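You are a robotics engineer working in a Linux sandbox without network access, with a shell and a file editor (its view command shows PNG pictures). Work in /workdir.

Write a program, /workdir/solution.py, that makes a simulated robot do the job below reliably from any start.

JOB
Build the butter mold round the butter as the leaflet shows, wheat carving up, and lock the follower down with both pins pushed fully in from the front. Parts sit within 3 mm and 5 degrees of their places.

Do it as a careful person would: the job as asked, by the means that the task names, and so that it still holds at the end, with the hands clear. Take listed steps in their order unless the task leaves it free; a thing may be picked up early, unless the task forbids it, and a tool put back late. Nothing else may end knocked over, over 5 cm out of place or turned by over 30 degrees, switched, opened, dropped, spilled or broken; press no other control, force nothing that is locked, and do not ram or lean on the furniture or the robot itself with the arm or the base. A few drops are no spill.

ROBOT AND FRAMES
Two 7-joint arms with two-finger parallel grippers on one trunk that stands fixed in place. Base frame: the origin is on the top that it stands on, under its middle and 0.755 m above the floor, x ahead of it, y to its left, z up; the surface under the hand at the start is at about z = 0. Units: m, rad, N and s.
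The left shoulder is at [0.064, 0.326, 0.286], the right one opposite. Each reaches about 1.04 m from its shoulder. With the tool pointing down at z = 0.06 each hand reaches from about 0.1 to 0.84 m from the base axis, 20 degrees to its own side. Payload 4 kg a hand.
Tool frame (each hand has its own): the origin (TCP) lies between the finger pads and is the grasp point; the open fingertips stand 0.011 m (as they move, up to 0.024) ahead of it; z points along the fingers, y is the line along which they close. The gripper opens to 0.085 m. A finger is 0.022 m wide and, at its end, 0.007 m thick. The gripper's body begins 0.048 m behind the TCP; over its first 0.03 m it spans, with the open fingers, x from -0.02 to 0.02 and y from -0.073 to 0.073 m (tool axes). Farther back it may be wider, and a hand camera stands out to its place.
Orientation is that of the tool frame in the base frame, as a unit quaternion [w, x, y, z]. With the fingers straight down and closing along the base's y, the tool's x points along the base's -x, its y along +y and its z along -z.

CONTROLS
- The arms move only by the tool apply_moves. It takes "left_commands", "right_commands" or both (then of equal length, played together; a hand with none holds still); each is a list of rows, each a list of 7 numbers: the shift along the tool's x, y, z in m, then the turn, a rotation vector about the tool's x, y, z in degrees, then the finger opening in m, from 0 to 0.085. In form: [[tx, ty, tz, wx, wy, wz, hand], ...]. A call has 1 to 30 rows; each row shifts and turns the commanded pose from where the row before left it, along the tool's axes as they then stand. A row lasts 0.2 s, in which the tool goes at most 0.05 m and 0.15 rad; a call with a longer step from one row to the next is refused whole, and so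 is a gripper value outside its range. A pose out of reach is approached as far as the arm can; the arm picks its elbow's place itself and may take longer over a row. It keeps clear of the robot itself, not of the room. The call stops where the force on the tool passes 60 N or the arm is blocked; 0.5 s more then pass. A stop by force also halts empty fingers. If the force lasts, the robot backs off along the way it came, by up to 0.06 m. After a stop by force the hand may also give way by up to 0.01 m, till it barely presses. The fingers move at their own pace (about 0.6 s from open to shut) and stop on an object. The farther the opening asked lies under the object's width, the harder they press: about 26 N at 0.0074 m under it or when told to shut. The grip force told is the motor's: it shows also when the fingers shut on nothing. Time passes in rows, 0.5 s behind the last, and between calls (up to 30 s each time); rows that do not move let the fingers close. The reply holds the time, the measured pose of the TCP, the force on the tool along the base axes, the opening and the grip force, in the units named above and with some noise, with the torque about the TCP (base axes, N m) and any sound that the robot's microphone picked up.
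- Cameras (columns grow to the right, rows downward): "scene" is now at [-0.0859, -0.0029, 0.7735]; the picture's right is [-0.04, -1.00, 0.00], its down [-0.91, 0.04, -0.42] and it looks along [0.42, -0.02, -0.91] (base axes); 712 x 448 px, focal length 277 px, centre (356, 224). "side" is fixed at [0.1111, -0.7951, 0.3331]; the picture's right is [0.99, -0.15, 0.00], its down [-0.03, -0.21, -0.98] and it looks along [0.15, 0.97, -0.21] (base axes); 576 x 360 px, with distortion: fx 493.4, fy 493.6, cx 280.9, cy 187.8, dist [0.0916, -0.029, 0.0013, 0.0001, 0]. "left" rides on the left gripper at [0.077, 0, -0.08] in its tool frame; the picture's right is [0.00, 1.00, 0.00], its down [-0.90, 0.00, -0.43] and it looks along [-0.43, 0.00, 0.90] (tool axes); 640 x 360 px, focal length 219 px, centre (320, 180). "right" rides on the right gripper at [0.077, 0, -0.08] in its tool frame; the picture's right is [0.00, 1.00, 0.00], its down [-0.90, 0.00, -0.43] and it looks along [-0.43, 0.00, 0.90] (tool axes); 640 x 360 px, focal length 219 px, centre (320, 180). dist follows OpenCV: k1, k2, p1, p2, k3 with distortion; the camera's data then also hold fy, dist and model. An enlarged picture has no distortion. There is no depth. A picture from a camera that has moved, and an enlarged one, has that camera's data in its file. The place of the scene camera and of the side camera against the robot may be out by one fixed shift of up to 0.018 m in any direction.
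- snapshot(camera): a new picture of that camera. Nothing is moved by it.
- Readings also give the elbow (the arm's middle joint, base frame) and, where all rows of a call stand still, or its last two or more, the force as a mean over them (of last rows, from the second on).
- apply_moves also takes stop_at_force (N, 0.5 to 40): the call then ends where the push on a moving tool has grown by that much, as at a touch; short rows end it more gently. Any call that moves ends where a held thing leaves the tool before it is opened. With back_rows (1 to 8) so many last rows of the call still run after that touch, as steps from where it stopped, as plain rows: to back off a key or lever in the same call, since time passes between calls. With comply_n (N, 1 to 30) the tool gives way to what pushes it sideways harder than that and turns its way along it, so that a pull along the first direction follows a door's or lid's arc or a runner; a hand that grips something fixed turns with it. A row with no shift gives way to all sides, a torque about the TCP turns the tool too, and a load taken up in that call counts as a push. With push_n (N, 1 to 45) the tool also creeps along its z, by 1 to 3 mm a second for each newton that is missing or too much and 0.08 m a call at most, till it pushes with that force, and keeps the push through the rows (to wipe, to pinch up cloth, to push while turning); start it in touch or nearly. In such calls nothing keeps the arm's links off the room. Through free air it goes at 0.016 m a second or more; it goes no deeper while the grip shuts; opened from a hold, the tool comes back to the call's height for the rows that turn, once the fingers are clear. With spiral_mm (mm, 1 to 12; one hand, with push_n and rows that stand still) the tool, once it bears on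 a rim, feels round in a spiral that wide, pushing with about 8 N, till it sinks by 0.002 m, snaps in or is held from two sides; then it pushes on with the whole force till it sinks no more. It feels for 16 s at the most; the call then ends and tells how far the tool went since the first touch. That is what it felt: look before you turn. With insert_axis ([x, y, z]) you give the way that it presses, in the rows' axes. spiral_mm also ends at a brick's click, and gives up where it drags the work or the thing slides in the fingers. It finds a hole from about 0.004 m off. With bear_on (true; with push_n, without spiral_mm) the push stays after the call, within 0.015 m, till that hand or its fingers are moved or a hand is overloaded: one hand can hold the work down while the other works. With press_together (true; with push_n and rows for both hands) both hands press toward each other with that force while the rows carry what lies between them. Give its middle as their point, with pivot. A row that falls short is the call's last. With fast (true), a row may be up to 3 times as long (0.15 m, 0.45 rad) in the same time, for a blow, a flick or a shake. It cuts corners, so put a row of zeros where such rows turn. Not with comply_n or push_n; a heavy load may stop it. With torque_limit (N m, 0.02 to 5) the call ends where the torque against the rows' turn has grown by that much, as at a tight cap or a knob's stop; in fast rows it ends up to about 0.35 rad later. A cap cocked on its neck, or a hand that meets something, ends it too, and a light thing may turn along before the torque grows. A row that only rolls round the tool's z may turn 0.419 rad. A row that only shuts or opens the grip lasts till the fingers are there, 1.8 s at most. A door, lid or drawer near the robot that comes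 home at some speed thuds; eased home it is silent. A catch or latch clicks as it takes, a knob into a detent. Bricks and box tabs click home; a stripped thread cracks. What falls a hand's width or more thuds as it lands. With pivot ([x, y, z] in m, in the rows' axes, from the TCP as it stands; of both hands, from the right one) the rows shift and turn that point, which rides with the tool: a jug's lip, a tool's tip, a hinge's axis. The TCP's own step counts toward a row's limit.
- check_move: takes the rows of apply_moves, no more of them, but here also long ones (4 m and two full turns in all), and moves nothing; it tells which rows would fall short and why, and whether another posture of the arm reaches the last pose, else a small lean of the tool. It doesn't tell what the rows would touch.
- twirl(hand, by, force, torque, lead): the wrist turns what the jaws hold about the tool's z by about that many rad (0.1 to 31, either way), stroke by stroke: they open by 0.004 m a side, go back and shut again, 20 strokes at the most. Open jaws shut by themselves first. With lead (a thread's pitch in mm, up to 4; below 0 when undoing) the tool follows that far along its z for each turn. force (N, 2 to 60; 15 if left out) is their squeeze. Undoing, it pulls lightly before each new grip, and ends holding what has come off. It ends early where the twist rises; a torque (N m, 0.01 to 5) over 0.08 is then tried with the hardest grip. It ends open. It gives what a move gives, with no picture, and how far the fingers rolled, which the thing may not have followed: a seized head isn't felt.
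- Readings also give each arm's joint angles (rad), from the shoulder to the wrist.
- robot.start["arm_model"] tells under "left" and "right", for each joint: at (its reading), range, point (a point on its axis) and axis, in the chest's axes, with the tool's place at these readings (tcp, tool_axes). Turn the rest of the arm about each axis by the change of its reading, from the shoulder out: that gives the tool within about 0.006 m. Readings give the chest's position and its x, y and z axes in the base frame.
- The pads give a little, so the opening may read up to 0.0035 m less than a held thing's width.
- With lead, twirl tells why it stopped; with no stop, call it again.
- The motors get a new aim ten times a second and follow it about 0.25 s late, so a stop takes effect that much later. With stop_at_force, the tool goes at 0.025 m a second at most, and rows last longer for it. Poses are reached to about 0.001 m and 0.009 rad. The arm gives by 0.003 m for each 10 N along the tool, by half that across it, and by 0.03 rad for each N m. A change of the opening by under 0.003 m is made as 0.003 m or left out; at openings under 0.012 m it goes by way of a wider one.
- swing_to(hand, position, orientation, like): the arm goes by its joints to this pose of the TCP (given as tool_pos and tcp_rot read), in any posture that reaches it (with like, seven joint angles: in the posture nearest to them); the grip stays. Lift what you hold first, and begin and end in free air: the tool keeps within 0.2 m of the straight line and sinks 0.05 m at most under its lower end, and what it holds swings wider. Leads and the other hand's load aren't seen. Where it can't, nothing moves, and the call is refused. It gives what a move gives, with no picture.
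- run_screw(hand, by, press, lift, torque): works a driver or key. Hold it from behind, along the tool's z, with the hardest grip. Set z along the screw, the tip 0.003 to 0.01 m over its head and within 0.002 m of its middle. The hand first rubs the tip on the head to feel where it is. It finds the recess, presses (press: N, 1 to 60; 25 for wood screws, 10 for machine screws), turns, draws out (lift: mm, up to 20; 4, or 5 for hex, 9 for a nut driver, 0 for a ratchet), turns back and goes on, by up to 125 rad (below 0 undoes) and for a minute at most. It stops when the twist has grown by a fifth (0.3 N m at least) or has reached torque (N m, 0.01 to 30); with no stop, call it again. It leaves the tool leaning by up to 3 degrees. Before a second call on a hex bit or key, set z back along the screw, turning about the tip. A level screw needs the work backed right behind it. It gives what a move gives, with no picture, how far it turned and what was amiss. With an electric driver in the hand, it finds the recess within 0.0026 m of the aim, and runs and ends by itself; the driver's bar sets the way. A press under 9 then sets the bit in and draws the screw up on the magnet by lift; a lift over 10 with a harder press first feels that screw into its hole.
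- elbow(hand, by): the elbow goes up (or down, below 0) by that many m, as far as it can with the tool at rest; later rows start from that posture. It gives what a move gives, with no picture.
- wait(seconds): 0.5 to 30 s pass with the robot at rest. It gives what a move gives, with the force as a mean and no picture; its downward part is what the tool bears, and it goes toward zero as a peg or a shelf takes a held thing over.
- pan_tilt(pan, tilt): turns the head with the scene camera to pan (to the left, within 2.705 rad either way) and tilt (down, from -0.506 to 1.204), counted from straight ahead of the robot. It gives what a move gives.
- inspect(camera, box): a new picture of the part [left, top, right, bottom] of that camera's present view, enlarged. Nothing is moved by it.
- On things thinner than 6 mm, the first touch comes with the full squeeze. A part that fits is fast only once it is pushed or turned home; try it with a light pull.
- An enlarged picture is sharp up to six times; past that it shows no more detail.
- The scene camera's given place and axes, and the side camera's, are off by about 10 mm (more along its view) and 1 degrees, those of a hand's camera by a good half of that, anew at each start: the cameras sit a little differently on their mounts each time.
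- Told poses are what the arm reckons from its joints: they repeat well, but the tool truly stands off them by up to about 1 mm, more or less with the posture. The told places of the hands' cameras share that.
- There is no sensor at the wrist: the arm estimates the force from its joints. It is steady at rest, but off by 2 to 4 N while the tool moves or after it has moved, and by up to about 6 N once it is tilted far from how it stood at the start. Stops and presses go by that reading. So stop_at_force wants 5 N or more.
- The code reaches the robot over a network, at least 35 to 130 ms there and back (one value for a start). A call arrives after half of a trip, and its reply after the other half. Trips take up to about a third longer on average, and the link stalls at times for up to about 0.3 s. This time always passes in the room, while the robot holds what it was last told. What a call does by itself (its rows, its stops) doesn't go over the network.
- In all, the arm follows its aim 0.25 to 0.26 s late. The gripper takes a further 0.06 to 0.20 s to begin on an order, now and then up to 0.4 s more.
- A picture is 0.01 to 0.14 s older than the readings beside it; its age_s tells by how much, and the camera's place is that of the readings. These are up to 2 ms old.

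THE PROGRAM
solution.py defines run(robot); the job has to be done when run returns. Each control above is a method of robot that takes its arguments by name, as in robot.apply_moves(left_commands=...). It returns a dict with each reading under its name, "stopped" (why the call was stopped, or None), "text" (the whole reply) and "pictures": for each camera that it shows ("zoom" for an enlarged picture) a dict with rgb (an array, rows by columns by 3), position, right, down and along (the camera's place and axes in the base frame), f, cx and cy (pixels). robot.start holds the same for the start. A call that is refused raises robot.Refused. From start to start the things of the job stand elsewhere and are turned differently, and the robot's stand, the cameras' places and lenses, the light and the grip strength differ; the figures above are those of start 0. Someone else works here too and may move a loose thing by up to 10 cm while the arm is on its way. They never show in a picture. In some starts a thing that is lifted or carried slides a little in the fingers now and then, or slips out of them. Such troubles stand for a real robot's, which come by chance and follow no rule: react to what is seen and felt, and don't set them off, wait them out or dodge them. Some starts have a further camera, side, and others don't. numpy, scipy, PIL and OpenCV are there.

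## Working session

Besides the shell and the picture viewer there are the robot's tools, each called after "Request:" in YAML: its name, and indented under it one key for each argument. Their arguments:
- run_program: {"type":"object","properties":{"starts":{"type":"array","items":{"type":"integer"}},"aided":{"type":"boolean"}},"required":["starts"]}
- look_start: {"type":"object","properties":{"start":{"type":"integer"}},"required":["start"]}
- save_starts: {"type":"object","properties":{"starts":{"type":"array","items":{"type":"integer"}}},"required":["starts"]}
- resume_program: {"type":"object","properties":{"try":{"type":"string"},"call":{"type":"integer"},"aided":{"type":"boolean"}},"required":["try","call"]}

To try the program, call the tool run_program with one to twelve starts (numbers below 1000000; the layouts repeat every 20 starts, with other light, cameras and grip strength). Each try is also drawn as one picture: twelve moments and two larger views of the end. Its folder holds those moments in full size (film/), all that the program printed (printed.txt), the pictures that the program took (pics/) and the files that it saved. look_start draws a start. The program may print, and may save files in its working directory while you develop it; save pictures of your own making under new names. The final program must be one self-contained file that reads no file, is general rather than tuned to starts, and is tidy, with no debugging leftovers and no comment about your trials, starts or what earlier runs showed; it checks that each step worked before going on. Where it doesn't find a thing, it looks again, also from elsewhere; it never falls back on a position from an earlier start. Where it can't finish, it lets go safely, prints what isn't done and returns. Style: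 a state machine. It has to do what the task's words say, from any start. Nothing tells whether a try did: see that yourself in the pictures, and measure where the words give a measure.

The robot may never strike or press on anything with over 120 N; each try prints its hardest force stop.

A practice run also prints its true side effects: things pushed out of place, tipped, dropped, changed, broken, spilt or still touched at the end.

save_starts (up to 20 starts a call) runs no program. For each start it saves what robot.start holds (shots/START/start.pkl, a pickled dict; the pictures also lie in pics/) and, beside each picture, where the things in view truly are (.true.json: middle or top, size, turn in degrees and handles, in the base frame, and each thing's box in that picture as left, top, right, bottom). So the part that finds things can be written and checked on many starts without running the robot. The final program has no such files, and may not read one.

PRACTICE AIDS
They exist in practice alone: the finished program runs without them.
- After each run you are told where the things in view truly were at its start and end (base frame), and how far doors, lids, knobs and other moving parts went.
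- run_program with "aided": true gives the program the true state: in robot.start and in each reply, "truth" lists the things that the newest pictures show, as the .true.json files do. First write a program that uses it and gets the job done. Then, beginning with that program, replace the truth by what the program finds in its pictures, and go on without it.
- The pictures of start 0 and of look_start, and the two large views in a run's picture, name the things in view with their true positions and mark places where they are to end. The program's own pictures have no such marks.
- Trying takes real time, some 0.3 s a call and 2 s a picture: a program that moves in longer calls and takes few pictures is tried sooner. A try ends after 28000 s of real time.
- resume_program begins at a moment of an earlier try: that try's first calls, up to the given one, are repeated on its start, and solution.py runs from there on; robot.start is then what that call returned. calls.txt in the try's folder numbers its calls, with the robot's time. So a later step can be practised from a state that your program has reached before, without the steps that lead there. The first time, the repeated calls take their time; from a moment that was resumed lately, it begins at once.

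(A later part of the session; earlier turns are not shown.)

```bash
cd /workdir && cat src/e_job.py
```

```text
# ---------------------------------------------------------------- finding things

WORK_MIDDLE, WORK_EXTENT = (0.28, 0.0), (0.22, 0.47)
SURE = 0.5              # the belief from which a thing counts as seen
LOOSE = spread(8, 8, 8, 6, 6, 6)
FIXED = np.zeros(6)


@dataclass(eq=False)
class Part:
    kind: Kind
    pose: np.ndarray
    surveyed: bool = False

    @property
    def solid(self):
        return self.pose, self.kind.shape.bulk

    @property
    def corners(self):
        return apply(self.pose, self.kind.shape.corners)

    @property
    def extent(self):
        return np.array([self.corners.min(0), self.corners.max(0)])

    @property
    def middle(self):
        return self.extent.mean(0)

    def in_sight(self, view, solids):
        return view.shows(apply(self.pose, self.kind.shape.core), solids).mean() > 0.5

    def covers(self, other):
        """Whether the other's middle lies on this part, as seen from above."""
        return clearance(np.array([[*other.middle[:2], self.middle[2]]]), [self.solid]) < 10 * MM


def around(points, margin):
    """The corners of a box that holds the points with a margin."""
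    return cloud(np.stack([points.min(0) - margin, points.max(0) + margin], -1)[None], 10.0)


def levelled(pose, height):
    """The pose set upright at a height, with its x turned away from the robot."""
    yaw = np.degrees(np.arctan2(pose[1, 0], pose[0, 0]))
    return shift(*pose[:2, 3], height) @ turn('z', (yaw + 90) % 180 - 90)


def best_fit(kind, guesses, views, doubt, reach, solids=()):
    """Fit a part from each guess; gives the belief and the pose of the best fit."""
    poses = [fit(kind.shape, guess, views, doubt, reach, solids) for guess in guesses]
    return max(((belief(kind.shape, kind.tint, pose, views, solids), pose) for pose in poses), key=lambda found: found[0])


def righted(kind, pose):
    """The pose tipped about the part's middle until one of its axes stands plumb."""
    axis = pose[:3, np.abs(pose[2, :3]).argmax()]
    tipping = np.cross(axis * np.sign(axis[2]), [0, 0, 1])
    middle = shift(*Part(kind, pose).middle)
    return middle @ twist(np.r_[0, 0, 0, unit(tipping) * np.arcsin(np.linalg.norm(tipping))]) @ inv(middle) @ pose


def resting_fit(kind, guesses, views, reach, solids, tips=()):
    """Fit a part that lies about. A small tilt hardly shows, so it counts as level unless a tilt fits clearly better."""
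    if kind in (PIN, SLAB):
        sure, pose = best_fit(kind, guesses, views, LOOSE, reach, solids)
        return sure, rolled_level(pose) if kind is PIN else pose
    level = max((best_fit(kind, [pose], views, LOOSE * np.r_[1, 1, 1, np.abs(pose[2, :3]) > 0.5], reach, solids)
                 for pose in (righted(kind, guess) for guess in guesses)), key=lambda found: found[0])
    leaning = [*guesses, *(level[1] @ turn(axis, degrees) for degrees in tips for axis in 'xy')]
    tilted = best_fit(kind, leaning, views, LOOSE, reach, solids)
    clearly = tilted[0] > level[0] + 0.04 and apart(tilted[1], righted(kind, tilted[1]))[1] > 6.5
    return tilted if clearly else level


def carved(pose, views):
    """Whether the upper face of the block shows the wheat: dark marks that lie askew to the wood's grain."""
    face = apply(pose, np.stack(np.meshgrid(np.arange(-38, 39), np.arange(-17, 18), [12]), -1)[:, :, 0] * MM)
    marks = []
    for view in views:
        light = np.log(view.sample(view.project(face)).mean(-1) + 0.02).astype(np.float32)
        dark = cv2.morphologyEx(light, cv2.MORPH_BLACKHAT, np.ones((1, 9)))
        marks += list(dark.ravel()[view.shows(face.reshape(-1, 3))] > 0.1)
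    print('carved', np.mean(marks), len(marks))
    return np.mean(marks) > 0.05 if len(marks) > 500 else True


def free_fit(kind, near, views, slab, solids):
    """Fit a part that may lie any way up, at a pose or somewhere near it."""
    def evidence(found):
        return found[0] * sum(len(view.outline(kind.shape, found[1], solids)[0]) for view in views) ** 0.5

    guesses = [Part(kind, near)]
    for pose in hunt(kind.shape, kind.tint, views, guesses[0].middle, apply(slab, BOARD_CORNERS), solids):
        part = Part(kind, pose)
        if len(guesses) < 9 and all(cdist(part.corners, other.corners).min(1).max() > 9 * MM for other in guesses):
            guesses += [part, Part(kind, flipped(kind, pose))]
    sure, pose = max((best_fit(kind, [part.pose], views, LOOSE, 7 * MM, solids) for part in guesses), key=evidence)
    if kind in (BLOCK, BUTTER) and pose[2, 2] < 0:
        pose = flipped(kind, pose)
    if kind is BLOCK and not carved(pose, views):
        pose = flipped(kind, pose)
    return sure, rolled_level(pose) if kind is PIN else pose


def search(kind, view, middle, extent, grounds, solids=(), count=5):
    """Parts of a kind lying around a middle, on one of the ground heights: (belief, pose), the surest first."""
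    found = []
    for ground, rest in itertools.product(grounds, kind.rests):
        for place in spot(view, rest.plan, ground + rest.top, kind.tint, middle, extent, count):
            guesses = [place @ shift(z=ground) @ pose for pose in rest.poses]
            sure, pose = resting_fit(kind, guesses, [view], 6 * MM, solids)
            if sure > SURE and np.mean([clearance(point[None], solids) < 0 for point in apply(pose, kind.shape.core[::9])]) < 0.2:
                found.append((sure, pose))
    return sorted(found, key=lambda item: -item[0])


def hand_eye(views, sightings):
    """A camera's correction on its mount, and the slab's pose, from the slab as seen in each view."""
    def unpack(values):
        return twist(values[:6]), levelled(sightings[0], SLAB_TOP) @ twist([*values[6:8], 0, 0, 0, values[8]])

    def misses(values):
        mount, slab = unpack(values)
        seen = [untwist(inv(slab) @ view.pose @ mount @ inv(view.pose) @ pose) for view, pose in zip(views, sightings)]
        return np.r_[np.ravel(seen / spread(1, 1, 1, 1, 1, 0.5)), values[:6] / spread(6, 6, 12, 1, 1, 1)]

    return unpack(least_squares(misses, np.zeros(9), loss='soft_l1').x)


# ---------------------------------------------------------------- the job

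@dataclass(eq=False)
class Grasp:
    cost: float
    name: tuple             # tells this way of taking the part from the others
    arm: Arm
    grip: Grip
    variant: np.ndarray     # the turn of the part that leaves its look unchanged, under which it is taken
    hold: np.ndarray        # the tool's pose in the part's axes
    back: np.ndarray        # the side from which the tool comes, in the part's axes
    place: np.ndarray       # where the part is let go, in the slab's axes


class GiveUp(Exception):
    pass


class Job:
    """The state machine: each state is a method that returns the next state."""

    TRIES = 10

    def __init__(self, robot):
        self.rig = Rig(robot)
        self.slab = None            # the pose of the slab's top
        self.placed = {}            # the steps done: their parts' poses in the slab's axes
        self.mold = SLAB            # the look of the slab with these parts
        self.loose = []             # the parts known to lie about
        self.stands = []            # the emptied racks and cradles
        self.mistaken = []          # what looked like a part from afar only
        self.step = self.part = self.grasp = self.holding = None
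        self.tries, self.failed_grasps = 0, []

    def run(self):
        state = self.prepare
        try:
            while state:
                state = state()
        except (GiveUp, self.rig.robot.Refused) as reason:
            self.give_up(reason)

    # ------------------------------------------------------------ what is where

    def parts(self):
        """Everything known to stand there, but for the part at hand."""
        built = [Part(step.kind, self.slab @ pose) for step, pose in self.placed.items()]
        return [Part(SLAB, self.slab), *built, *(part for part in self.loose if part is not self.part)]

    def solids(self):
        return [part.solid for part in self.parts()]

    def obstacles(self):
        """The solids, the stands, and a fence before the leaflet and what is beside it."""
        return [*self.solids(), *self.stands, (shift(self.slab[0, 3]), box_grid([(280, 600, -800, 800, 0, 400)]))]

    def skyline(self, start, end, margin=0.13):
        """The height of the tallest thing near the way from one pose to another."""
        way = np.linspace(start[:2, 3], end[:2, 3], 20)
        corners = np.vstack([part.corners for part in [*self.parts(), *self.loose]])
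        near = np.linalg.norm(corners[:, None, :2] - way, axis=-1).min(1) < margin
        return corners[near, 2].max(initial=SLAB_TOP)

    def way(self, start, end, hanging=0.025):
        """Waypoints over everything, for a tool with something hanging that far below it."""
        return route(start, end, self.skyline(start, end) + hanging + 0.03)

    def park(self, *arms):
        for arm in arms:
            arm.park(self.skyline(arm.aim, arm.parking) + 0.06 if self.slab is not None else 0.3)

    def work_area(self):
        return around(np.array([[*WORK_MIDDLE, 0.04]]), np.array([*WORK_EXTENT, 0.04]))

    def other_views(self):
        """Pictures from elsewhere, for when the scene camera doesn't show a thing."""
        yield self.rig.scene.look()
        for arm in self.rig.arms:
            for x, y in ((0.26, 0.26), (0.30, 0.05), (0.24, -0.16)):
                tool = shift(x, y * arm.side, 0.24) @ turn('z', 180) @ DOWN
                if arm.reaches(*route(arm.aim, tool, 0.24)) and arm.travel(*route(arm.aim, tool, 0.24)):
                    yield arm.camera.look()
            self.park(arm)

    def before_mold(self):
        """The solids that may hide some of the mold."""
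        return [part.solid for part in {*self.loose, self.part} if part]

    def measure_mold(self, view):
        """Follow the mold, which stands loose, in a picture of the working hand. Tells whether it was seen."""
        sure, pose = best_fit(self.mold, [self.slab], [view], spread(3, 3, 0.7, 0.1, 0.1, 1), 5 * MM, self.before_mold())
        if sure < 0.7:
            for _, found in search(self.mold, view, self.slab[:3, 3], (0.12, 0.12), [BOARD_TOP], self.before_mold())[:1]:
                sure, pose = best_fit(self.mold, [self.slab, levelled(found, SLAB_TOP)], [view],
                                      spread(3, 3, 0.7, 0.1, 0.1, 1), 5 * MM, self.before_mold())
        if sure > SURE:
            self.slab = pose
        return sure > SURE

    def align(self, view):
        """Correct a picture's pose by the mold in it. Tells whether the mold is where it was."""
        fit(self.mold.shape, self.slab, [view], FIXED, 4 * MM, self.before_mold(), spread(2, 2, 2, 0.15, 0.15, 0.15))
        return support(self.mold.shape, self.slab, [view], self.before_mold()) > 0.6

    def both_views(self, arm):
        """The mold and the part at hand, seen by the working hand and from the side by the other."""
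        own = arm.camera.look()
        self.measure_mold(own)
        side = self.rig.other(arm).camera.look(np.vstack([Part(SLAB, self.slab).corners, around(self.part.corners, 0.01)]))
        return [own, side] if self.align(side) else [own]

    def watch(self, arm):
        """Bring a hand to where its camera looks at the mold from the side."""
        middle = self.slab[:3, 3] + [-0.03 if self.step.kind is PIN else 0, 0, 0.05]
        for x, y, z in ((0.12, 0.33, 0.23), (0.16, 0.38, 0.25), (0.06, 0.40, 0.27)):
            tool = arm.camera.facing(middle + [x, y * arm.side, z], middle)
            if apart(arm.aim, tool)[0] < 0.02 or (arm.reaches(tool) and arm.travel(tool)):
                return

    def overlook(self, arm):
        """Bring a hand upright over the mold, its camera on another side each time."""
        pin = self.step.kind is PIN
        height = max(0.16, self.skyline(arm.aim, self.slab, 0.08) + 0.05, self.part.corners[:, 2].max() + 0.05)
        ahead = 0 if pin else heading(arm.aim)
        for yaw in (90 * arm.side, -90 * arm.side, 180) if pin else (0, 90, -90):
            tool = shift(self.slab[0, 3] - 0.025 * pin, self.slab[1, 3], height) @ turn('z', ahead + yaw) @ DOWN
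            way = at_height(arm.aim, max(arm.aim[2, 3], height)), tool
            if arm.reaches(*way):
                arm.travel(*way)
                yield

    # ------------------------------------------------------------ states: getting ready

    def prepare(self):
        self.rig.turn_head(0.0, 1.13)
        self.park(*self.rig.arms)
        return self.find_slab

    def find_slab(self):
        scene_view = self.rig.scene.look(self.work_area())
        for view in itertools.chain([scene_view], self.other_views()):
            found = search(SLAB, view, WORK_MIDDLE, WORK_EXTENT, [BOARD_TOP])
            if found:
                self.slab = levelled(found[0][1], SLAB_TOP)
                break
        else:
            raise GiveUp('the slab was not found')
        for arm in self.rig.arms:
            self.park(self.rig.other(arm))
            if not any(self.calibrate(arm) for _ in range(3)):
                raise GiveUp(f'the {arm.name} camera does not show the slab')
        self.park(*self.rig.arms)
        self.calibrate_scene()
        return self.next_step

    def calibrate(self, arm):
        """Learn how a hand's camera sits, by looking at the slab from all sides."""
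        arm.camera.mount, views, sightings = np.eye(4), [], []
        ahead = arm.azimuth(self.slab @ DOWN) + 180 * arm.side
        for y, z, yaw in ((0.06, 0.19, 0), (0, 0.19, 130), (0, 0.16, 45), (0, 0.19, -45), (0, 0.16, -130), (-0.06, 0.18, 0)):
            tool = shift(self.slab[0, 3], self.slab[1, 3] + y * arm.side, z) @ turn('z', ahead + yaw * arm.side) @ DOWN
            arm.travel(*route(arm.aim, tool, z))
            view = arm.camera.look()
            found = search(SLAB, view, self.slab[:3, 3], (0.06, 0.06), [BOARD_TOP], count=3)
            if found:
                pose = found[0][1]
                views.append(view)
                sightings.append(pose if (inv(levelled(pose, 0)) @ pose)[0, 0] > 0 else pose @ HALF_TURN)
                self.slab = levelled(pose, SLAB_TOP)
        if len(views) < 4:
            return False
        mount, slab = hand_eye(views, sightings)
        told = views[0].pose
        for view in views:
            view.pose = view.pose @ mount
        self.slab = fit(SLAB_SHAPE, slab, views, spread(3, 3, 0, 0, 0, 1), 3 * MM, mount_doubt=spread(3, 3, 3, 0.5, 0.5, 0.5))
        arm.camera.mount = inv(told) @ views[0].pose
        arm.camera.learn_grey(self.slab, views)
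        return support(SLAB_SHAPE, self.slab, views) > 0.7

    def calibrate_scene(self):
        view = self.rig.scene.look(self.work_area())
        told = view.pose
        for _, pose in search(SLAB, view, self.slab[:3, 3], (0.06, 0.06), [BOARD_TOP])[:1]:
            view.pose = shift(*self.slab[:3, 3] - pose[:3, 3]) @ told
            fit(SLAB_SHAPE, self.slab, [view], FIXED, 4 * MM, mount_doubt=spread(12, 12, 15, 0.8, 0.8, 0.8))
< truncated lines 320-473 >
                    *self.carrying(tool), *self.lining_up()]

        self.count_try()
        self.park(*self.rig.arms)
        for self.part in self.candidates():
            if self.choose([*self.grasps(self.rig.arms), *(self.rescues() if self.part.surveyed else ())], whole_way):
                return self.approach
            if not self.part.surveyed:
                return self.survey
        self.loose = [part for part in self.loose if part.kind is not self.step.kind]
        return self.find_part

    def taking(self, back=0.0):
        """The tool's pose at the part at hand, or that far back on its way there."""
        return self.part.pose @ self.grasp.variant @ shift(*back * self.grasp.back) @ self.grasp.hold

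    def handing(self):
        return self.grasp.grip is not self.step.kind.grip

    def viewpoint(self):
        """A pose for a first look at the part at hand, from a little to the side."""
        tool = self.taking(0.09)
        over = at_height(tool, max(self.skyline(tool, tool) + 0.055, tool[2, 3]))
        aside = [shift(*0.05 * side * unit(tool[:3, 1] * [1, 1, 0])) @ over for side in (1, -1)]
        return max(aside, key=lambda pose: self.grasp.arm.ease(pose) + 8 * min(pose[0, 3], 0.25) - 2 * abs(pose[1, 3]))

    def lining_up(self):
        """The tool's poses with the part lined up before its place, and in its place."""
        end = self.slab @ self.grasp.place @ self.grasp.hold
        if self.step.kind is PIN:
            return [self.slab @ shift(-PIN_TRAVEL) @ self.step.place @ self.grasp.hold, end]
        return [end, end] if self.handing() else [shift(z=self.step.kind.hover) @ end, end]

    def carrying(self, start):
        """Waypoints for carrying the part from a pose to well over its place."""
        end = shift(z=0.045 if self.step.kind is PIN else 0.03) @ self.lining_up()[0]
        hanging = end[2, 3] - apply(end @ inv(self.grasp.hold), self.step.kind.shape.corners)[:, 2].min()
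        return self.way(start, end, max(hanging, 0.025))

    def approach(self):
        """Look at the part from two sides on the way down to it."""
        arm, part, kind = self.grasp.arm, self.part, self.step.kind
        if not arm.travel(*self.way(arm.aim, self.viewpoint()), opening=self.grasp.grip.opening):
            return self.grasp_failed()
        solids, planned = self.solids(), part.pose
        first = arm.camera.look(around(part.corners, 0.03))
        sure, pose = resting_fit(kind, [planned], [first], 8 * MM, solids, (10, -10))
        ground = min(max(part.corners[:, 2].min(), 0.0), SLAB_TOP)
        found = search(kind, first, part.middle, (0.03, 0.03), [BOARD_TOP if abs(ground - BOARD_TOP) < 0.012 else ground],
                       solids, 3) if not part.surveyed else []
        if found and found[0][0] > sure + 0.01:
            sure, pose = found[0][0], nearest_twin(kind, found[0][1], planned)
        if sure < SURE:
            return self.survey
        part.pose = pose
        if apart(part.pose, planned)[0] > 0.025 or apart(part.pose, planned)[1] > 25:
            return self.plan_grasp
        over = self.taking(self.standoff())
        if not arm.travel(at_height(over, max(arm.aim[2, 3], over[2, 3])), over, step=0.02):
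            return self.grasp_failed()
        second = arm.camera.look(around(part.corners, 0.012))
        guesses = [shift(*depth * MM * unit(first.eye - part.middle)) @ part.pose for depth in (0, 5, -5, 10, -10)]
        _, pose = resting_fit(kind, guesses, [first, second], 4 * MM, solids, (10, -10))
        if belief(kind.shape, kind.tint, pose, [second], solids) < SURE:
            return self.survey
        part.pose = pose
        return self.take

    def standoff(self):
        """How far back on its way the fingertips are well clear of the part at hand."""
        grasp = self.grasp
        tips = apply(grasp.hold, [0, 0, fingertip(grasp.grip.opening)])
        return max(((self.step.kind.shape.corners - tips) @ grasp.back).max() + 0.012, 0.02)

    def grasp_failed(self):
        self.failed_grasps.append(self.grasp.name)
        return self.survey

    def take(self):
        arm, part, kind = self.grasp.arm, self.part, self.step.kind
        over, tool = self.taking(self.standoff()), self.taking()
        if self.room(apply(tool, cloud(hand_boxes(arm.opening), 0.008)), self.obstacles()) < -1.5 * MM:
            return self.plan_grasp
        if not arm.move(over, tool, step=0.005, guard=7):
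            arm.move(over)
            return self.grasp_failed()
        sure, pose = best_fit(kind, [part.pose], [arm.camera.look()], spread(4, 4, 1, 1, 1, 3), 5 * MM, self.solids())
        if sure < 0.7 * SURE or apart(pose, part.pose)[0] > 4 * MM:
            arm.move(over)
            return self.survey
        if kind is BUTTER:
            arm.pinch(kind.grip.width)
        else:
            arm.grip(0.0)
        if not self.holds():
            arm.grip(self.grasp.grip.opening)
            arm.move(over)
            return self.grasp_failed()
        if kind.stand is not None and self.tries == 1:
            self.stands.append((part.pose, kind.stand))
        self.loose.remove(part)
        self.holding, self.mistaken = tool, []
        return self.carry

    def holds(self):
        return self.grasp.arm.holds(self.grasp.grip.width)

    def hand_over(self):
        """Take the part from the hand that holds it out, in the grip for putting it in."""
        given, giver, taker = self.grasp, self.grasp.arm, self.rig.other(self.grasp.arm)
        self.part.pose = giver.pose @ inv(given.hold)
        if self.choose(self.grasps([taker], [giver.solid]), lambda: [self.taking(0.09), self.taking()]) and self.close_in(giver):
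            giver.grip(given.grip.opening)
            giver.move(giver.aim @ shift(z=-0.06), step=0.015)
            giver.travel(giver.parking)
            self.holding = self.slab @ SPARE_PLACE @ self.grasp.hold
            return self.carry
        taker.travel(taker.aim @ shift(z=-0.07), taker.parking)
        self.grasp = given
        return self.put_back if self.holds() else self.dropped

    def close_in(self, giver):
        """Look at the part in the giver's hand, and grip it. Tells whether the other hand has it."""
        arm, part, views = self.grasp.arm, self.part, [giver.camera.look()]
        for back in (0.09, self.standoff()):
            if not arm.travel(self.taking(back), opening=self.grasp.grip.opening):
                return False
            views.append(arm.camera.look(around(part.corners, 0.02)))
            guesses = [part.pose, *(part.pose @ turn(axis, degrees) for axis in 'xyz' for degrees in (6, -6))]
            sure, part.pose = best_fit(part.kind, guesses, views, LOOSE, 6 * MM)
            if sure < SURE:
                return False
        if not arm.move(self.taking(self.standoff()), self.taking(), step=0.005, guard=7):
            return False
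        arm.grip(0.0)
        if not self.holds():
            arm.grip(self.grasp.grip.opening)
        return self.holds()

    # ------------------------------------------------------------ states: putting it in

    def carry(self):
        arm = self.grasp.arm
        if arm.move(shift(z=0.015) @ arm.aim, step=0.008):
            arm.travel(*self.carrying(arm.aim))
        if not self.holds():
            return self.dropped
        if self.handing():
            return self.hand_over
        self.watch(self.rig.other(arm))
        return self.insert

    def dropped(self):
        print(f'{self.step.name} slipped out of the fingers; looking for it')
        arm, self.holding = self.grasp.arm, None
        self.part.pose = arm.pose @ inv(self.grasp.hold)
        arm.move(shift(z=0.03) @ arm.aim, opening=self.grasp.grip.opening)
        return self.check if np.linalg.norm((self.part.pose - self.slab)[:2, 3]) < 0.07 else self.survey

    def measure_hold(self):
        """See how the part sits in the fingers, where it may have slid. Tells whether it was seen."""
        arm, kind = self.grasp.arm, self.step.kind
        doubt = {PIN: spread(3, 1, 4, 0, 5, 1), FOLLOWER: spread(2, 2, 4, 4, 4, 4)}.get(kind, spread(3, 0.5, 4, 0.5, 4, 0.5))
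        if kind is BUTTER:
            kind = replace(kind, shape=butter_shape(arm.width / MM))
        self.part.pose = arm.pose @ inv(self.grasp.hold)
        views = self.both_views(arm)
        sure, pose = best_fit(kind, [self.part.pose], views, doubt, 4 * MM, self.solids())
        if sure < 0.8 or apart(pose, self.part.pose)[0] > 2 * MM:
            guesses = [shift(z=-slide * MM) @ self.part.pose for slide in range(-4, 29, 4)]
            guesses += [shift(*side * MM * arm.pose[:3, 0]) @ self.part.pose for side in (5, -5)]
            sure, pose = best_fit(kind, guesses, views, doubt, 4 * MM, self.solids())
        if sure > SURE:
            self.part.pose, self.grasp.hold = pose, inv(pose) @ arm.pose
        return sure > SURE

    def insert(self):
        arm, kind = self.grasp.arm, self.step.kind
        for attempt in range(5):
            if not self.holds():
                return self.dropped
            if not self.measure_hold():
                arm.travel(shift(z=0.01) @ arm.aim)
                continue
            start, end = self.lining_up()
            if attempt == 0 or apart(arm.aim, start)[0] > 4 * MM:
                arm.travel(at_height(start, max(start[2, 3], arm.aim[2, 3])), start, step=0.015)
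                if not (self.holds() and self.measure_hold()):
                    continue
                start, end = self.lining_up()
            first_bit = shift(*0.003 * unit(end[:3, 3] - start[:3, 3])) @ start
            arm.move(first_bit, shift(z=-kind.press) @ end, step=0.005, guard=7)
            if apart(arm.pose, end)[0] < 2.5 * MM or not self.holds():
                return self.let_go
            arm.travel(start, step=0.01)
        return self.put_back

    def put_back(self):
        """Return the part to where it was taken, to take it anew."""
        arm = self.grasp.arm
        self.failed_grasps.append(self.grasp.name)
        arm.travel(*self.way(arm.aim, shift(z=0.04) @ self.holding, 0.09))
        arm.move(self.holding, step=0.005, guard=7)
        arm.grip(self.grasp.grip.opening)
        self.part.pose, self.holding = arm.pose @ inv(self.grasp.hold), None
        return self.survey

    def let_go(self):
        arm, kind = self.grasp.arm, self.step.kind
        self.part.pose = arm.pose @ inv(self.grasp.hold)
        arm.grip(kind.grip.opening)
        self.holding = None
        if kind is PIN:
            arm.move(self.slab @ shift(-0.022) @ inv(self.slab) @ arm.aim, step=0.01)
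        arm.move(shift(z=0.02) @ arm.aim, step=0.008)
        return self.check

    def check(self):
        """See whether the part that was let go sits in its place; where it doesn't show, look from other sides."""
        arm, kind = self.grasp.arm, self.step.kind
        for _ in self.overlook(arm):
            views = self.both_views(arm)
            goal = nearest_twin(kind, self.slab @ self.step.place, self.part.pose)
            if kind is PIN:
                guesses, doubt = [goal @ shift(-out * MM) for out in range(0, 45, 4)], spread(4, 1, 1, 0, 1, 1)
            else:
                guesses = [self.part.pose, *(shift(z=high * MM) @ goal for high in (0, 4, 8))]
                doubt = spread(3, 3, 3, 3, 3, 3)
            sure, pose = best_fit(kind, guesses, views, doubt, 3.5 * MM, self.solids())
            if sure > SURE:
                break
        else:
            return self.survey
        self.part.pose = pose if kind is not BLOCK or carved(pose, views[:1]) else flipped(kind, pose)
        return self.judge() or self.survey

    def judge(self):
        """The next state, if the part at hand sits in its place or is a pin that sticks out of it."""
        kind, pose = self.step.kind, self.part.pose
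        goal = nearest_twin(kind, self.slab @ self.step.place, pose)
        out = -(inv(goal) @ pose)[0, 3]
        if kind is PIN and 1.2 * MM < out < 60 * MM:
            distance, angle = apart(goal @ shift(-out), pose)
            return self.push_pin if distance < 5 * MM and angle < 8 else None
        distance, angle = apart(goal, pose)
        if distance < 2.5 * MM and angle < 4:
            self.placed[self.step] = inv(self.slab) @ pose
            self.mold = mold_of(self.placed)
            return self.next_step
        return None

    def push_pin(self):
        """Push the pin home with the side of the shut fingers."""
        self.count_try()
        home = self.slab @ self.step.place
        out = (inv(home) @ self.part.pose)[0, 3]
        worker = self.grasp.arm
        for arm, yaw in itertools.product((worker, self.rig.other(worker)), (180, 0)):
            if arm is not self.grasp.arm:
                self.park(worker, arm)
                self.grasp.arm = arm
            fingers = shift(-0.054 - 0.011, 0, fingertip(0.0) - 0.007) @ turn('z', yaw) @ DOWN
            behind, end = home @ shift(out - 0.010) @ fingers, home @ shift(2.5 * MM) @ fingers
            over = at_height(behind, 0.17)
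            there = self.way(arm.aim, over) if arm is not worker else [at_height(arm.aim, 0.17), over]
            if arm.reaches(*there, behind, end):
                arm.travel(*there, opening=0.0)
                if arm.travel(behind, step=0.02):
                    arm.move(end, step=0.0015, guard=6)
                arm.move(behind, over, step=0.02)
                arm.grip(0.03)
                self.watch(self.rig.other(arm))
                return self.check
        raise GiveUp(f'{self.step.name} is out of reach for pushing')

    # ------------------------------------------------------------ states: ending

    def finish(self):
        self.park(*self.rig.arms)
        print('The mold is built and both pins are in.')

    def give_up(self, reason):
        try:
            if self.holding is not None:
                self.put_back()
            self.park(*self.rig.arms)
        except self.rig.robot.Refused:
            print('The arms could not be moved aside.')
        print(f'Stopped: {reason}. Not done:', ', '.join(step.name for step in STEPS if step not in self.placed))


def rolled_level(pose):
    """The pose of a round thing, rolled about its x so that its y lies level."""
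    return pose @ turn('x', np.degrees(np.arctan2(-pose[2, 1], pose[2, 2])))


def flipped(kind, pose):
    """The pose turned upside down, end over end, with the body of the part staying in its place."""
    return pose @ shift(z=10 * MM if kind is FOLLOWER else Part(kind, np.eye(4)).extent[:, 2].sum()) @ turn('y', 180)


def nearest_twin(kind, pose, other):
    """Of the poses under which a part looks the same, the one nearest to another."""
    return pose if kind is PIN else min((pose, pose @ HALF_TURN), key=lambda twin: apart(twin, other)[1])


def run(robot):
    Job(robot).run()
```

```bash
cd /workdir && sed -n 315,478p src/e_job.py
```

```text
        view = self.rig.scene.look(self.work_area())
        told = view.pose
        for _, pose in search(SLAB, view, self.slab[:3, 3], (0.06, 0.06), [BOARD_TOP])[:1]:
            view.pose = shift(*self.slab[:3, 3] - pose[:3, 3]) @ told
            fit(SLAB_SHAPE, self.slab, [view], FIXED, 4 * MM, mount_doubt=spread(12, 12, 15, 0.8, 0.8, 0.8))
            self.rig.scene.mount = inv(told) @ view.pose
            self.rig.scene.learn_grey(self.slab, [view])

    # ------------------------------------------------------------ states: fetching a part

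    def next_step(self):
        self.step = next((step for step in STEPS if step not in self.placed), None)
        self.part, self.tries, self.failed_grasps = None, 0, []
        return self.find_part if self.step else self.finish

    def count_try(self):
        self.tries += 1
        if self.tries > self.TRIES:
            raise GiveUp(f'{self.step.name} could not be found or put in')

    def find_part(self):
        self.park(*self.rig.arms)
        self.part, kind = None, self.step.kind
        view = self.rig.scene.look(self.work_area())
        self.loose = [part for part in self.loose if self.still_there(part, view)]
        for other in dict.fromkeys(step.kind for step in STEPS if step.kind is not PIN or kind is PIN or self.tries):
            self.take_stock(other, view, [BOARD_TOP])
        for view in itertools.chain([view], self.other_views()):
            if not self.candidates():
                self.take_stock(kind, view, [BOARD_TOP, 0.0, SLAB_TOP])
            if self.candidates():
                return self.plan_grasp
        self.count_try()
        self.part, self.mistaken = Part(kind, self.slab @ shift(0.035, 0.2 * (self.tries % 3 - 1))), []
        return self.survey

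    def survey(self):
        """Look all round the place where the part at hand was last, as it isn't there or lies in some odd way."""
        self.park(*self.rig.arms)
        kind, middle, views = self.step.kind, self.part.middle, []
        self.loose = [part for part in self.loose if part is not self.part]
        arm = min(self.rig.arms, key=lambda arm: abs(np.linalg.norm(middle[:2] - arm.shoulder[:2]) - 0.45))
        for yaw in (45, 135, 225, 315):
            tool = shift(*middle[:2], 0.2) @ turn('z', arm.azimuth(shift(*middle) @ DOWN) + yaw * arm.side) @ DOWN @ shift(0.05)
            way = route(arm.aim, shift(x=max(0.0, 0.17 - tool[0, 3])) @ tool, 0.2)
            if arm.reaches(*way) and arm.travel(*way):
                views.append(arm.camera.look())
        sure, pose = free_fit(kind, self.part.pose, views, self.slab, self.solids()) if len(views) > 1 else (0.0, None)
        if sure < SURE:
            self.mistaken.append(self.part)
            return self.find_part
        self.part = Part(kind, pose, surveyed=True)
        self.loose = [part for part in self.loose if not (part.kind is kind and part.covers(self.part))]
        if state := self.judge():
            return state
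        self.loose.append(self.part)
        return self.find_part

    def candidates(self):
        """The parts that would do for this step, the nearest to the mold first."""
        return sorted((part for part in self.loose if part.kind is self.step.kind),
                      key=lambda part: np.linalg.norm(part.middle - self.slab[:3, 3]))

    def still_there(self, part, view):
        solids = [other.solid for other in self.parts() if other is not part]
        if (part.surveyed and part.kind is self.step.kind) or not part.in_sight(view, solids):
            return True
        sure, pose = best_fit(part.kind, [part.pose], [view], spread(4, 4, 2, 1, 1, 2), 4 * MM, solids)
        return sure > SURE and apart(pose, part.pose)[0] < 7 * MM

    def take_stock(self, kind, view, grounds):
        """Add the parts of a kind that a picture shows and that aren't known yet."""
        def missing():
            wanted = sum(step.kind is kind and step not in self.placed for step in STEPS)
            return wanted > sum(part.kind is kind for part in self.loose)

        if missing():
            for _, pose in search(kind, view, WORK_MIDDLE, WORK_EXTENT, grounds, self.solids(), count=8):
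                part = Part(kind, pose)
                known = [other for other in self.loose + self.mistaken if other.kind is kind]
                afloat = part.corners[:, 2].min() > SLAB_TOP - 8 * MM and not Part(SLAB, self.slab).covers(part)
                if missing() and part.in_sight(view, self.solids()) and not afloat and not any(other.covers(part) for other in known):
                    self.loose.append(part)

    def room(self, points, obstacles):
        """How far the points of a hand at the part keep from the obstacles; not at all if they touch the ground."""
        ground = min(self.part.corners[:, 2].min(), BOARD_TOP)
        return clearance(points, obstacles) if points[:, 2].min() > ground + 1 * MM else -np.inf

    def grasps(self, arms, beside=()):
        """The ways to take the part at hand and put it in its place."""
        kind, grip, place = self.step.kind, self.step.kind.grip, self.step.place
        if kind is PIN:
            variants = [(turn('x', roll), abs(roll) * 0.015) for roll in (0, 25, -25)]
            turns = [(lean, yaw, abs(lean) * 0.015 + (yaw == 0) * 0.4) for lean in (0, 20, 35, 45, -20) for yaw in (180, 0)]
        else:
            variants = [(np.eye(4), 0), (HALF_TURN, 0)]
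            turns = [(lean, yaw, abs(lean) * 0.03 + yaw * 0.002) for lean in (0, 20, -20, 35, -35)
                     for yaw in ((0, 90) if kind is FOLLOWER else (0,)) if not (lean and yaw)]
        obstacles, hand = self.obstacles(), cloud(hand_boxes(grip.opening), 0.008)
        for offset, tips, (lean, yaw, turn_cost) in itertools.product(grip.offsets, grip.tips, turns):
            hold = grip.hold(offset, tips, lean, yaw)
            points = apply(hold, hand)
            if kind is PIN:
                places = [shift(-short * MM) @ place for short in range(8, 20, 2)]
                places = [pose for pose in places if clearance(apply(self.slab @ pose, points), obstacles) > 1.5 * MM][:1]
            else:
                places = [place, place @ HALF_TURN]
            places = [(pose, clearance(apply(self.slab @ pose, points), obstacles)) for pose in places]
            for v, (variant, variant_cost) in enumerate(variants):
                source = self.part.pose @ variant
                taking = self.room(apply(source, points), [*obstacles, *beside])
                for (pose, putting), arm in itertools.product(places, arms):
                    room, tools = min(taking, putting), (source @ hold, self.slab @ pose @ hold)
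                    ease = min(arm.ease(shift(z=z) @ tool) for tool in tools for z in (0, 0.08))
                    if room > -1 * MM and ease > -0.4:
                        cost = (turn_cost + variant_cost + abs(offset) * 0.01 + 1.2 * grip.tips.index(tips) - ease
                                + 3 * (1 - self.part.pose[2, 2]) - 250 * min(room, 4 * MM) + 0.001 * abs(arm.winding(tools[0]) - arm.winding(tools[1])))
                        yield Grasp(cost, (arm.name, offset, lean, yaw, v), arm, grip, variant, hold, np.eye(3)[2], pose)

    def rescues(self):
        """The ways to pick up the part at hand where it lies awkwardly, and to hold it out to the other hand."""
        kind, obstacles = self.step.kind, [*self.obstacles(), self.part.solid]
        for g, grip in enumerate(kind.rescues):
            hand = cloud(hand_boxes(grip.opening), 0.008)
            for offset, tips, lean, yaw in itertools.product(grip.offsets, grip.tips, (0, 20, -20, 45, -45), (0, 180)):
                hold = grip.hold(offset, tips, lean, yaw)
                for variant in kind.twins:
                    tool = self.part.pose @ variant @ hold
                    room = self.room(apply(tool, hand), obstacles) if tool[2, 2] < -0.65 else -np.inf
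                    for arm in self.rig.arms if room > 0 else ():
                        ease, meeting = max(self.meetings(arm, grip, hold), key=lambda option: option[0])
                        ease = min(ease, *(arm.ease(shift(z=z) @ tool) for z in (0, 0.08)))
                        cost = (3 + abs(lean) * 0.02 + abs(offset) * 0.01 + 0.6 * (grip.tips.index(tips) + g) - ease
                                + 2 * (1 + tool[2, 2]) - 400 * min(room, 5 * MM))
                        if ease > -0.4:
                            yield Grasp(cost, (arm.name, offset, g), arm, grip, variant, hold, -hold[:3, 2], meeting)

    def meetings(self, giver, grip, hold):
        """Places for handing the part over, with the two hands leaning alike; each with its ease."""
        usual, taker, side = self.step.kind.grip, self.rig.other(giver), grip.axes[:3, 2]
        across, up = unit(side - [0, 0, 1]), unit(side + [0, 0, 1] + 1e-3 * grip.axes[:3, 0])
        tipped = turn('z', 90 - 90 * giver.side) @ frame(rotation=[np.cross(across, up), across, up])
        for x, yaw in itertools.product((0.33, 0.39), (0, 25, -25, 45, -45)):
            pose = shift(x, np.clip(self.part.middle[1], -0.18, 0.18), 0.19) @ turn('z', yaw) @ tipped
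            taking = max(taker.ease(pose @ usual.hold(0, usual.tips[0], 0, turned)) for turned in (0, 180))
            yield min(giver.ease(pose @ hold), taking) - 0.005 * abs(yaw), inv(self.slab) @ pose

    def choose(self, grasps, way):
        """Settle on the best of the grasps for which the arm reaches all the way. Tells whether there is one."""
        for self.grasp in sorted(grasps, key=lambda grasp: grasp.cost + 0.7 * self.failed_grasps.count(grasp.name))[:25]:
            if self.grasp.arm.reaches(*way()):
                return True
        return False

    def plan_grasp(self):
        def whole_way():
            viewpoint, tool = self.viewpoint(), self.taking()
            return [*self.way(self.grasp.arm.aim, viewpoint), at_height(self.taking(0.04), viewpoint[2, 3]), tool,
                    *self.carrying(tool), *self.lining_up()]

        self.count_try()
        self.park(*self.rig.arms)
        for self.part in self.candidates():
```

```bash
cd /workdir && cat src/c_kit.py src/d_robot.py
```

```text
# ---------------------------------------------------------------- the kit and the leaflet's steps

BOARD_TOP, SLAB_TOP = 12 * MM, 38 * MM
BOARD_CORNERS = np.array([(-90, -320, -26), (160, -320, -26), (160, 320, -26), (-90, 320, -26)]) * MM     # from the slab's top


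@dataclass(eq=False)
class Rest:
    """A way to lie on level ground: the poses over the ground, and the outline at its height."""
    poses: list
    plan: list
    top: float


@dataclass(eq=False)
class Grip:
    """A way to hold a part. In its axes the fingers close along y and the hand comes down z."""
    width: float
    tips: tuple                 # the heights of the fingertips, the best first, mm
    offsets: tuple = (0,)       # where along x it may be taken, mm
    axes: np.ndarray = field(default_factory=shift)
    slack: float = 0.010        # how much wider the fingers come down

    @property
    def opening(self):
        return self.width + self.slack

    def hold(self, offset, tips, lean=0, yaw=0):
        """The tool's pose in the part's axes."""
        lowest = tips * MM + 0.011 * abs(np.sin(np.radians(lean)))
        return (self.axes @ shift(offset * MM, 0, lowest) @ turn('y', lean) @ turn('z', yaw)
                @ shift(z=fingertip(self.width)) @ DOWN)


@dataclass(eq=False)
class Kind:
    """A kind of part. Its origin is the middle of its underside (of a pin: of its axis), x along its length."""
    name: str
    shape: Shape
    tint: tuple
    rests: list                 # how it lies on level ground
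    grip: Grip = None           # how it is held to be put in
    hover: float = 0.0          # how far over its place it is lined up
    press: float = 0.0          # how far past its place it is lowered, to feel the seat
    rescues: tuple = ()         # how else it may be picked up, to be handed to the other hand
    stand: np.ndarray = None    # the boxes of the rack or cradle that it comes in
    twins: tuple = (np.eye(4), HALF_TURN)       # turns that leave its look unchanged


def upright(length, width, top):
    return Rest([np.eye(4)], [(0, length, width)], top * MM)


ACROSS, ON_FACE, ON_END, OVER = turn('z', 90), turn('x', -90), turn('y', 90), turn('x', 180)


def wall_rests(length):
    """Upright, or fallen on a face."""
    flat = [turn('z', yaw) @ shift(0, 0.034, 0.006) @ turn('x', 90) for yaw in (0, 180)]
    return [upright(length, 12, 68), Rest(flat, [(0, length, 68)], 12 * MM)]


def wall_rescues(length, offsets, ear_z, ear_width):
    """From a face, across the wall's height or by an ear beyond a slot; by its faces, from an end or from below."""
    half, ear_x = length / 2, (length - ear_width) / 2
    ears = [Grip(ear_width * MM, (-4, 0), (0, 5, -5), shift(x * MM, 0, ear_z * MM) @ ON_FACE @ ACROSS, 0.005)
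            for x in (ear_x, -ear_x)]
    return (Grip(0.068, (-4, 0), offsets, shift(z=0.034) @ ON_FACE, 0.014), *ears,
            Grip(0.012, (half - 25, half - 12), (-18, 0, 18), shift(z=0.034) @ ON_END), Grip(0.012, (-20, -12), (0, 18, -18), OVER))


def rack(length):
    return box_grid(mirrored((-length / 2, length / 2, 7, 15, 0, 13), 1))


SLAB = Kind('slab', SLAB_SHAPE, None, [Rest([shift(z=26 * MM)], [(0, 132, 210), (0, 55, 101)], 26 * MM)])
BLOCK = Kind('wheat block', BLOCK_SHAPE, (0.32, 0.38), [upright(100, 54, 12)],
             Grip(0.054, (2, 6), (0, 12, -12, 24, -24, 33, -33)), hover=0.016, press=0.003,
             rescues=(Grip(0.054, (-10, -6), (30, -30, 39, -39), OVER), Grip(0.012, (10, 17), (38, -38), shift(z=0.006) @ ON_FACE),
                      Grip(0.012, (32, 40), (0, 20, -20), shift(z=0.006) @ ON_END @ ACROSS)))
SHORT = Kind('end wall', SHORT_SHAPE, (0.50, 0.28), wall_rests(108), Grip(0.012, (36, 56), (0, 16, -16)),
             hover=0.018, press=0.003, rescues=wall_rescues(108, (45, -45), 53, 13.4), stand=rack(44))
LONG = Kind('side wall', LONG_SHAPE, (0.20, 0.25), wall_rests(180), Grip(0.012, (46, 57), (0, 20, -20)),
            hover=0.076, press=0.003, rescues=wall_rescues(180, (38, -38, 77, -77), 16, 26.1), stand=rack(72))
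BUTTER = Kind('butter', BUTTER_SHAPE, (0.13, 0.46), [upright(93, 48, 20)],
              Grip(0.050, (3, 8), (0, 10, -10, 20, -20)), hover=0.056, press=-0.001)
FOLLOWER = Kind('follower', FOLLOWER_SHAPE, (0.50, 0.28), [upright(101, 55, 10)], Grip(0.024, (24,)), hover=0.034, press=-0.001,
                rescues=(Grip(0.055, (-8,), (0, 30, -30), OVER), Grip(0.010, (10, 17), (38, -38), shift(z=0.005) @ ON_FACE),
                         Grip(0.010, (32, 40), (0, 20, -20), shift(z=0.005) @ ON_END @ ACROSS)))
PIN_CRADLED, PIN_LYING = shift(z=0.018), shift(z=0.006) @ turn('y', 3.5)
PIN = Kind('pin', PIN_SHAPE, (0.20, 0.50), [Rest([PIN_CRADLED, PIN_LYING], [(-44, 20, 16), (10, 88, 6)], 0.014)],
           Grip(0.016, (-9, -5), (-50,)), hover=0.045, rescues=(Grip(0.0056, (-3.5, -2), (10, 22, 36), ON_FACE),),
           stand=box_grid([(-52, -42, -4, 4, -18, -8), (-21, -15, -8, 8, -18, 3), (26, 32, -8, 8, -18, 3)]),
           twins=tuple(turn('x', roll) for roll in range(0, 360, 30)))


@dataclass(eq=False)
class Step:
    """A part and its place, in the axes of the slab's top (x away from the robot)."""
    name: str
    kind: Kind
    place: np.ndarray


STEPS = [
    Step('the wheat block', BLOCK, ACROSS),
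    Step('the right end wall', SHORT, shift(0, -0.057, -0.008)),
    Step('the left end wall', SHORT, shift(0, 0.057, -0.008)),
    Step('the butter', BUTTER, shift(z=0.012) @ ACROSS),
    Step('the back wall', LONG, shift(0.034, 0, -0.008) @ ACROSS),
    Step('the front wall', LONG, shift(-0.034, 0, -0.008) @ ACROSS),
    Step('the follower', FOLLOWER, shift(z=0.034) @ ACROSS),
    Step('the left pin', PIN, shift(-0.006, 0.031, 0.049)),
    Step('the right pin', PIN, shift(-0.006, -0.031, 0.049)),
]
SPARE_PLACE = shift(0.2, 0, -SLAB_TOP) @ ACROSS     # on the table behind the board
PIN_TRAVEL = 0.094      # from the tip just before the front wall to the head against it


def mold_of(steps):
    """The slab with the parts of these steps in their places."""
    walls = [(step.place, step.kind.shape) for step in steps if step.kind in (SHORT, LONG)]
    others = [(step.place, step.kind.shape) for step in steps if step.kind not in (SHORT, LONG)]
    return Kind('mold', joined([(np.eye(4), SLAB_SHAPE), *walls], others), None, SLAB.rests)


# ---------------------------------------------------------------- the robot

OPEN = 0.085
WRIST = 0.31            # from the TCP back to the wrist
FRONT_LANE = 0.20       # sideways travel keeps this far ahead of the trunk


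def fingertip(opening):
    """How far the fingertips stand ahead of the TCP."""
    return np.sqrt(0.0575 ** 2 - (opening / 2 - 0.0057) ** 2) - 0.0335


def finger_boxes(opening):
    tip, pad = fingertip(opening) / MM, opening / 2 / MM
    half = [(-11, 11, pad, pad + 8, tip - 12, tip), (-11, 11, pad, pad + 13, tip - 40, tip - 8),
            (-14, 14, pad, pad + 22, tip - 58, tip - 36), (-8, 8, pad, pad + 33, tip - 62, tip - 42),
            (-8, 8, pad, pad / 2 + 53, tip - 80, tip - 58), (-8, 8, 10, 69, -95, tip - 75),
            (-20, 20, 0, pad + 14, -85, -48), (-20, 20, 0.65 * pad + 3, pad + 14, -48, tip - 45)]
    return box_grid([box for side in half for box in mirrored(side, 1)])


def hand_boxes(opening):
    body_and_camera = box_grid([(-40, 40, -43, 43, -310, -85), (40, 100, -46, 46, -115, -78)])
    return np.vstack([finger_boxes(opening), body_and_camera])


def heading(tool):
    """The tool's turn about the vertical, in degrees."""
    r = tool[:3, :3] @ DOWN[:3, :3].T
    return np.degrees(np.arctan2(r[1, 0] - r[0, 1], r[0, 0] + r[1, 1]))


def route(start, end, height):
    """Waypoints from one pose to another: up to a height, across in front of the trunk, and down."""
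    high = [at_height(pose, max(height, pose[2, 3])) for pose in (start, end)]
    ahead = [shift(x=max(0.0, FRONT_LANE - pose[0, 3])) @ pose for pose in high]
    return [high[0], *ahead, high[1], end]


class Camera:
    """A camera, with what has been learnt of its mount and its colour cast."""

    def __init__(self, rig, name):
        self.rig, self.name, self.mount, self.grey = rig, name, np.eye(4), (0.0, 0.1)
        self.whole = View(rig.robot.start['pictures'][name])

    def pose(self):
        return self.whole.pose

    def covers(self):
        return [(arm.pose, (finger_boxes if arm.name == self.name else hand_boxes)(arm.width)) for arm in self.rig.arms]

    def look(self, points=None):
        """A new picture; enlarged, where points are given, so that it just holds them."""
        size = np.array(self.whole.image.shape[1::-1])
        share = 1.0
        if points is not None:
            pixels = np.clip(self.whole.pixels(apply(inv(self.pose() @ self.mount), points)), 0, size)
            share = max(0.2, ((np.ptp(pixels, axis=0) + 12) / size).max())
        if share > 0.8:
            picture = self.rig.robot.snapshot(camera=self.name)['pictures'][self.name]
        else:
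            corner = np.clip((pixels.min(0) + pixels.max(0) - share * size) / 2, 0, (1 - share) * size)
            box = [int(round(v)) for v in (*corner, *(corner + share * size))]
            picture = self.rig.robot.inspect(camera=self.name, box=box)['pictures']['zoom']
        return View(picture, self.mount, self.covers(), self.grey)

    def learn_grey(self, slab, views):
        """Take the colour cast from the grey slab."""
        points = apply(slab, SLAB_SHAPE.core)
        colours = np.vstack([view.sample(view.project(points))[view.shows(points)] for view in views])
        self.grey = np.median(tint_of(colours), axis=0)
        for view in views:
            view.grey = self.grey


class HandCamera(Camera):
    def __init__(self, arm):
        super().__init__(arm.rig, arm.name)
        self.arm, self.on_tool = arm, inv(arm.pose) @ self.whole.pose

    def pose(self):
        return self.arm.pose @ self.on_tool

    def facing(self, eye, target):
        """The tool's pose that has this camera at the eye, under the hand, looking at the target."""
        along = unit(np.subtract(target, eye))
        right = unit(np.cross([0, 0, 1], along))
        return frame(eye, np.stack([right, np.cross(along, right), along], 1)) @ inv(self.on_tool)


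class Arm:
    """Moves one arm through poses in the base frame. `aim` follows the robot's commanded pose."""

    def __init__(self, rig, name):
        self.rig, self.name, self.side = rig, name, 1 if name == 'left' else -1
        self.shoulder = np.array([0.06, 0.33 * self.side, 0.286])
        self.aim, self.opening, self.emptied = self.pose, OPEN, False
        self.camera = HandCamera(self)
        self.parking = self.camera.facing((0.31, 0.57 * self.side, 0.36), (0.27, 0, 0))

    @property
    def solid(self):
        return self.pose, hand_boxes(self.width)

    def read(self, key):
        return self.rig.readings[f'{self.name}_{key}']

    @property
    def pose(self):
        return frame(self.read('tool_pos'), Rotation.from_quat(np.roll(self.read('tcp_rot'), -1)).as_matrix())

    @property
    def width(self):
        return self.read('width')

    def azimuth(self, tool):
        x, y, _ = apply(tool, [0, 0, -WRIST]) - self.shoulder
        return np.degrees(np.arctan2(y, x))

    def winding(self, tool, near=165):
        """The tool's heading, counted so that the last joint can follow it."""
        middle = self.azimuth(tool) + self.side * near
        return middle + (heading(tool) - middle + 180) % 360 - 180

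    def ease(self, tool):
        """1 for a pose well within reach, 0 for one at its edge."""
        stretch = np.linalg.norm(apply(tool, [0, 0, -WRIST]) - self.shoulder)
        wound = self.side * (self.winding(tool) - self.azimuth(tool))
        return min((stretch - 0.245) / 0.05, (0.73 - stretch) / 0.1, (wound - 10) / 40, (345 - wound) / 40, 1)

    def path(self, targets, step, twist_step):
        poses = [self.aim]
        start = self.winding(self.aim, 180 - np.degrees(self.read('joint angles')[6]))
        for target in targets:
            origin, end = poses[-1], self.winding(target)
            upright_a, upright_b = (turn('z', -yaw) @ frame(rotation=pose[:3, :3])
                                    for yaw, pose in ((start, origin), (end, target)))
            lean, run = untwist(inv(upright_a) @ upright_b), target[:3, 3] - origin[:3, 3]
            angle = np.radians(abs(end - start)) + np.linalg.norm(lean)
            count = int(np.ceil(max(np.linalg.norm(run) / step, angle / twist_step) - 1e-6))
            poses += [shift(*origin[:3, 3] + t * run) @ turn('z', start + t * (end - start)) @ upright_a @ twist(t * lean)
                      for t in np.linspace(0, 1, count + 1)[1:]]
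            start = end
        return poses

    def rows(self, poses):
        steps = [untwist(inv(a) @ b) for a, b in zip(poses, poses[1:])]
        return [[*map(float, step[:3]), *map(float, np.degrees(step[3:])), self.opening] for step in steps]

    def reaches(self, *targets):
        poses = self.path(targets, 0.4, 0.8)
        try:
            reply = self.rig.robot.check_move(**{f'{self.name}_commands': self.rows([*poses, poses[-1]])})
        except self.rig.robot.Refused:
            return False
        return 'fall short' not in reply['text']

    def command(self, rows, **options):
        self.rig.readings = self.rig.robot.apply_moves(**{f'{self.name}_commands': rows}, **options)
        self.emptied |= 'left the tool' in (self.rig.readings['stopped'] or '')
        return self.rig.readings['stopped']

    def move(self, *targets, opening=None, step=0.035, guard=None):
        """Go through the targets; with a guard (N), only up to a touch. Tells whether it got there."""
        if opening is not None:
            self.opening = float(opening)
        poses = self.path(targets, step, 0.14)
        rows = self.rows([*poses, poses[-1]])
        for first in range(0, len(rows), 30):
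            if self.command(rows[first:first + 30], **({'stop_at_force': guard} if guard else {})):
                self.aim = self.pose
                return False
        distance, angle = apart(poses[-1], self.pose)
        arrived = distance < 2 * MM and angle < 1.2
        if guard:
            self.aim = poses[-1]
        else:
            self.aim = poses[-1] @ twist(0.4 * untwist(inv(poses[-1]) @ self.pose)) if arrived else self.pose
        return arrived

    def travel(self, *targets, **options):
        """Move through free air, and once more to the last target if the arm ends beside it."""
        return self.move(*targets, **options) or (
            not self.rig.readings['stopped'] and apart(self.aim, targets[-1])[0] < 0.02 and self.move(targets[-1]))

    def grip(self, opening):
        self.opening = float(opening)
        self.command(self.rows([self.aim, self.aim]))
        self.emptied = self.read('gripper_force') < 0.8

    def pinch(self, width):
        """Close on a soft thing by short strokes, until one of them ends with just enough force to carry it.

        The jaws squeeze hard once they are asked for much over a millimetre less than the width, so most
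        strokes stay short of that.
        """
        for depth in (-0.7, 0.1, 0.6, *np.linspace(0.95, 1.25, 18), 1.4, 1.6, 2.0, 2.8, 3.7, 4.5, 5.3):
            opening, forces = width - depth * MM, []
            self.grip(opening + 3.4 * MM)
            while len(forces) < 3 and min(forces, default=1.0) >= 1.0:
                self.grip(opening)
                forces.append(self.read('gripper_force'))
            if len(forces) == 3 and np.mean(forces) >= 1.45:
                return

    def holds(self, width):
        """Whether a thing of that width is in the fingers; a soft one may press back very little."""
        return abs(self.width - width) < min(6 * MM, 0.6 * width) and (self.read('gripper_force') > 0.8 or not self.emptied)

    def park(self, height):
        """Stand aside with the open hand, in the posture from which the whole board is in reach."""
        if apart(self.pose, self.parking)[0] > 5 * MM:
            self.move(*route(self.aim, self.parking, height))
        joints = self.read('joint angles')
        if joints[1] < 0 or joints[5] < 0 or apart(self.pose, self.parking)[0] > 5 * MM:
            if self.pose[2, 3] < 0.24:
                self.move(at_height(self.aim, 0.26))
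            self.rig.readings = self.rig.robot.swing_to(
                hand=self.name, position=self.parking[:3, 3].tolist(), like=[-1.0, 0.5, 0.0, 1.3, 0.0, 1.5, 0.0],
                orientation=np.roll(Rotation.from_matrix(self.parking[:3, :3]).as_quat(), 1).tolist())
            self.aim = self.pose
        if self.opening != OPEN:
            self.grip(OPEN)


class Rig:
    def __init__(self, robot):
        self.robot, self.readings = robot, robot.start
        self.arms = [Arm(self, 'left'), Arm(self, 'right')]
        self.scene = Camera(self, 'scene')

    def other(self, arm):
        return self.arms[arm is self.arms[0]]

    def turn_head(self, pan, tilt):
        self.readings = self.robot.pan_tilt(pan=pan, tilt=tilt)
        self.scene.whole = View(self.robot.snapshot(camera='scene')['pictures']['scene'])
```

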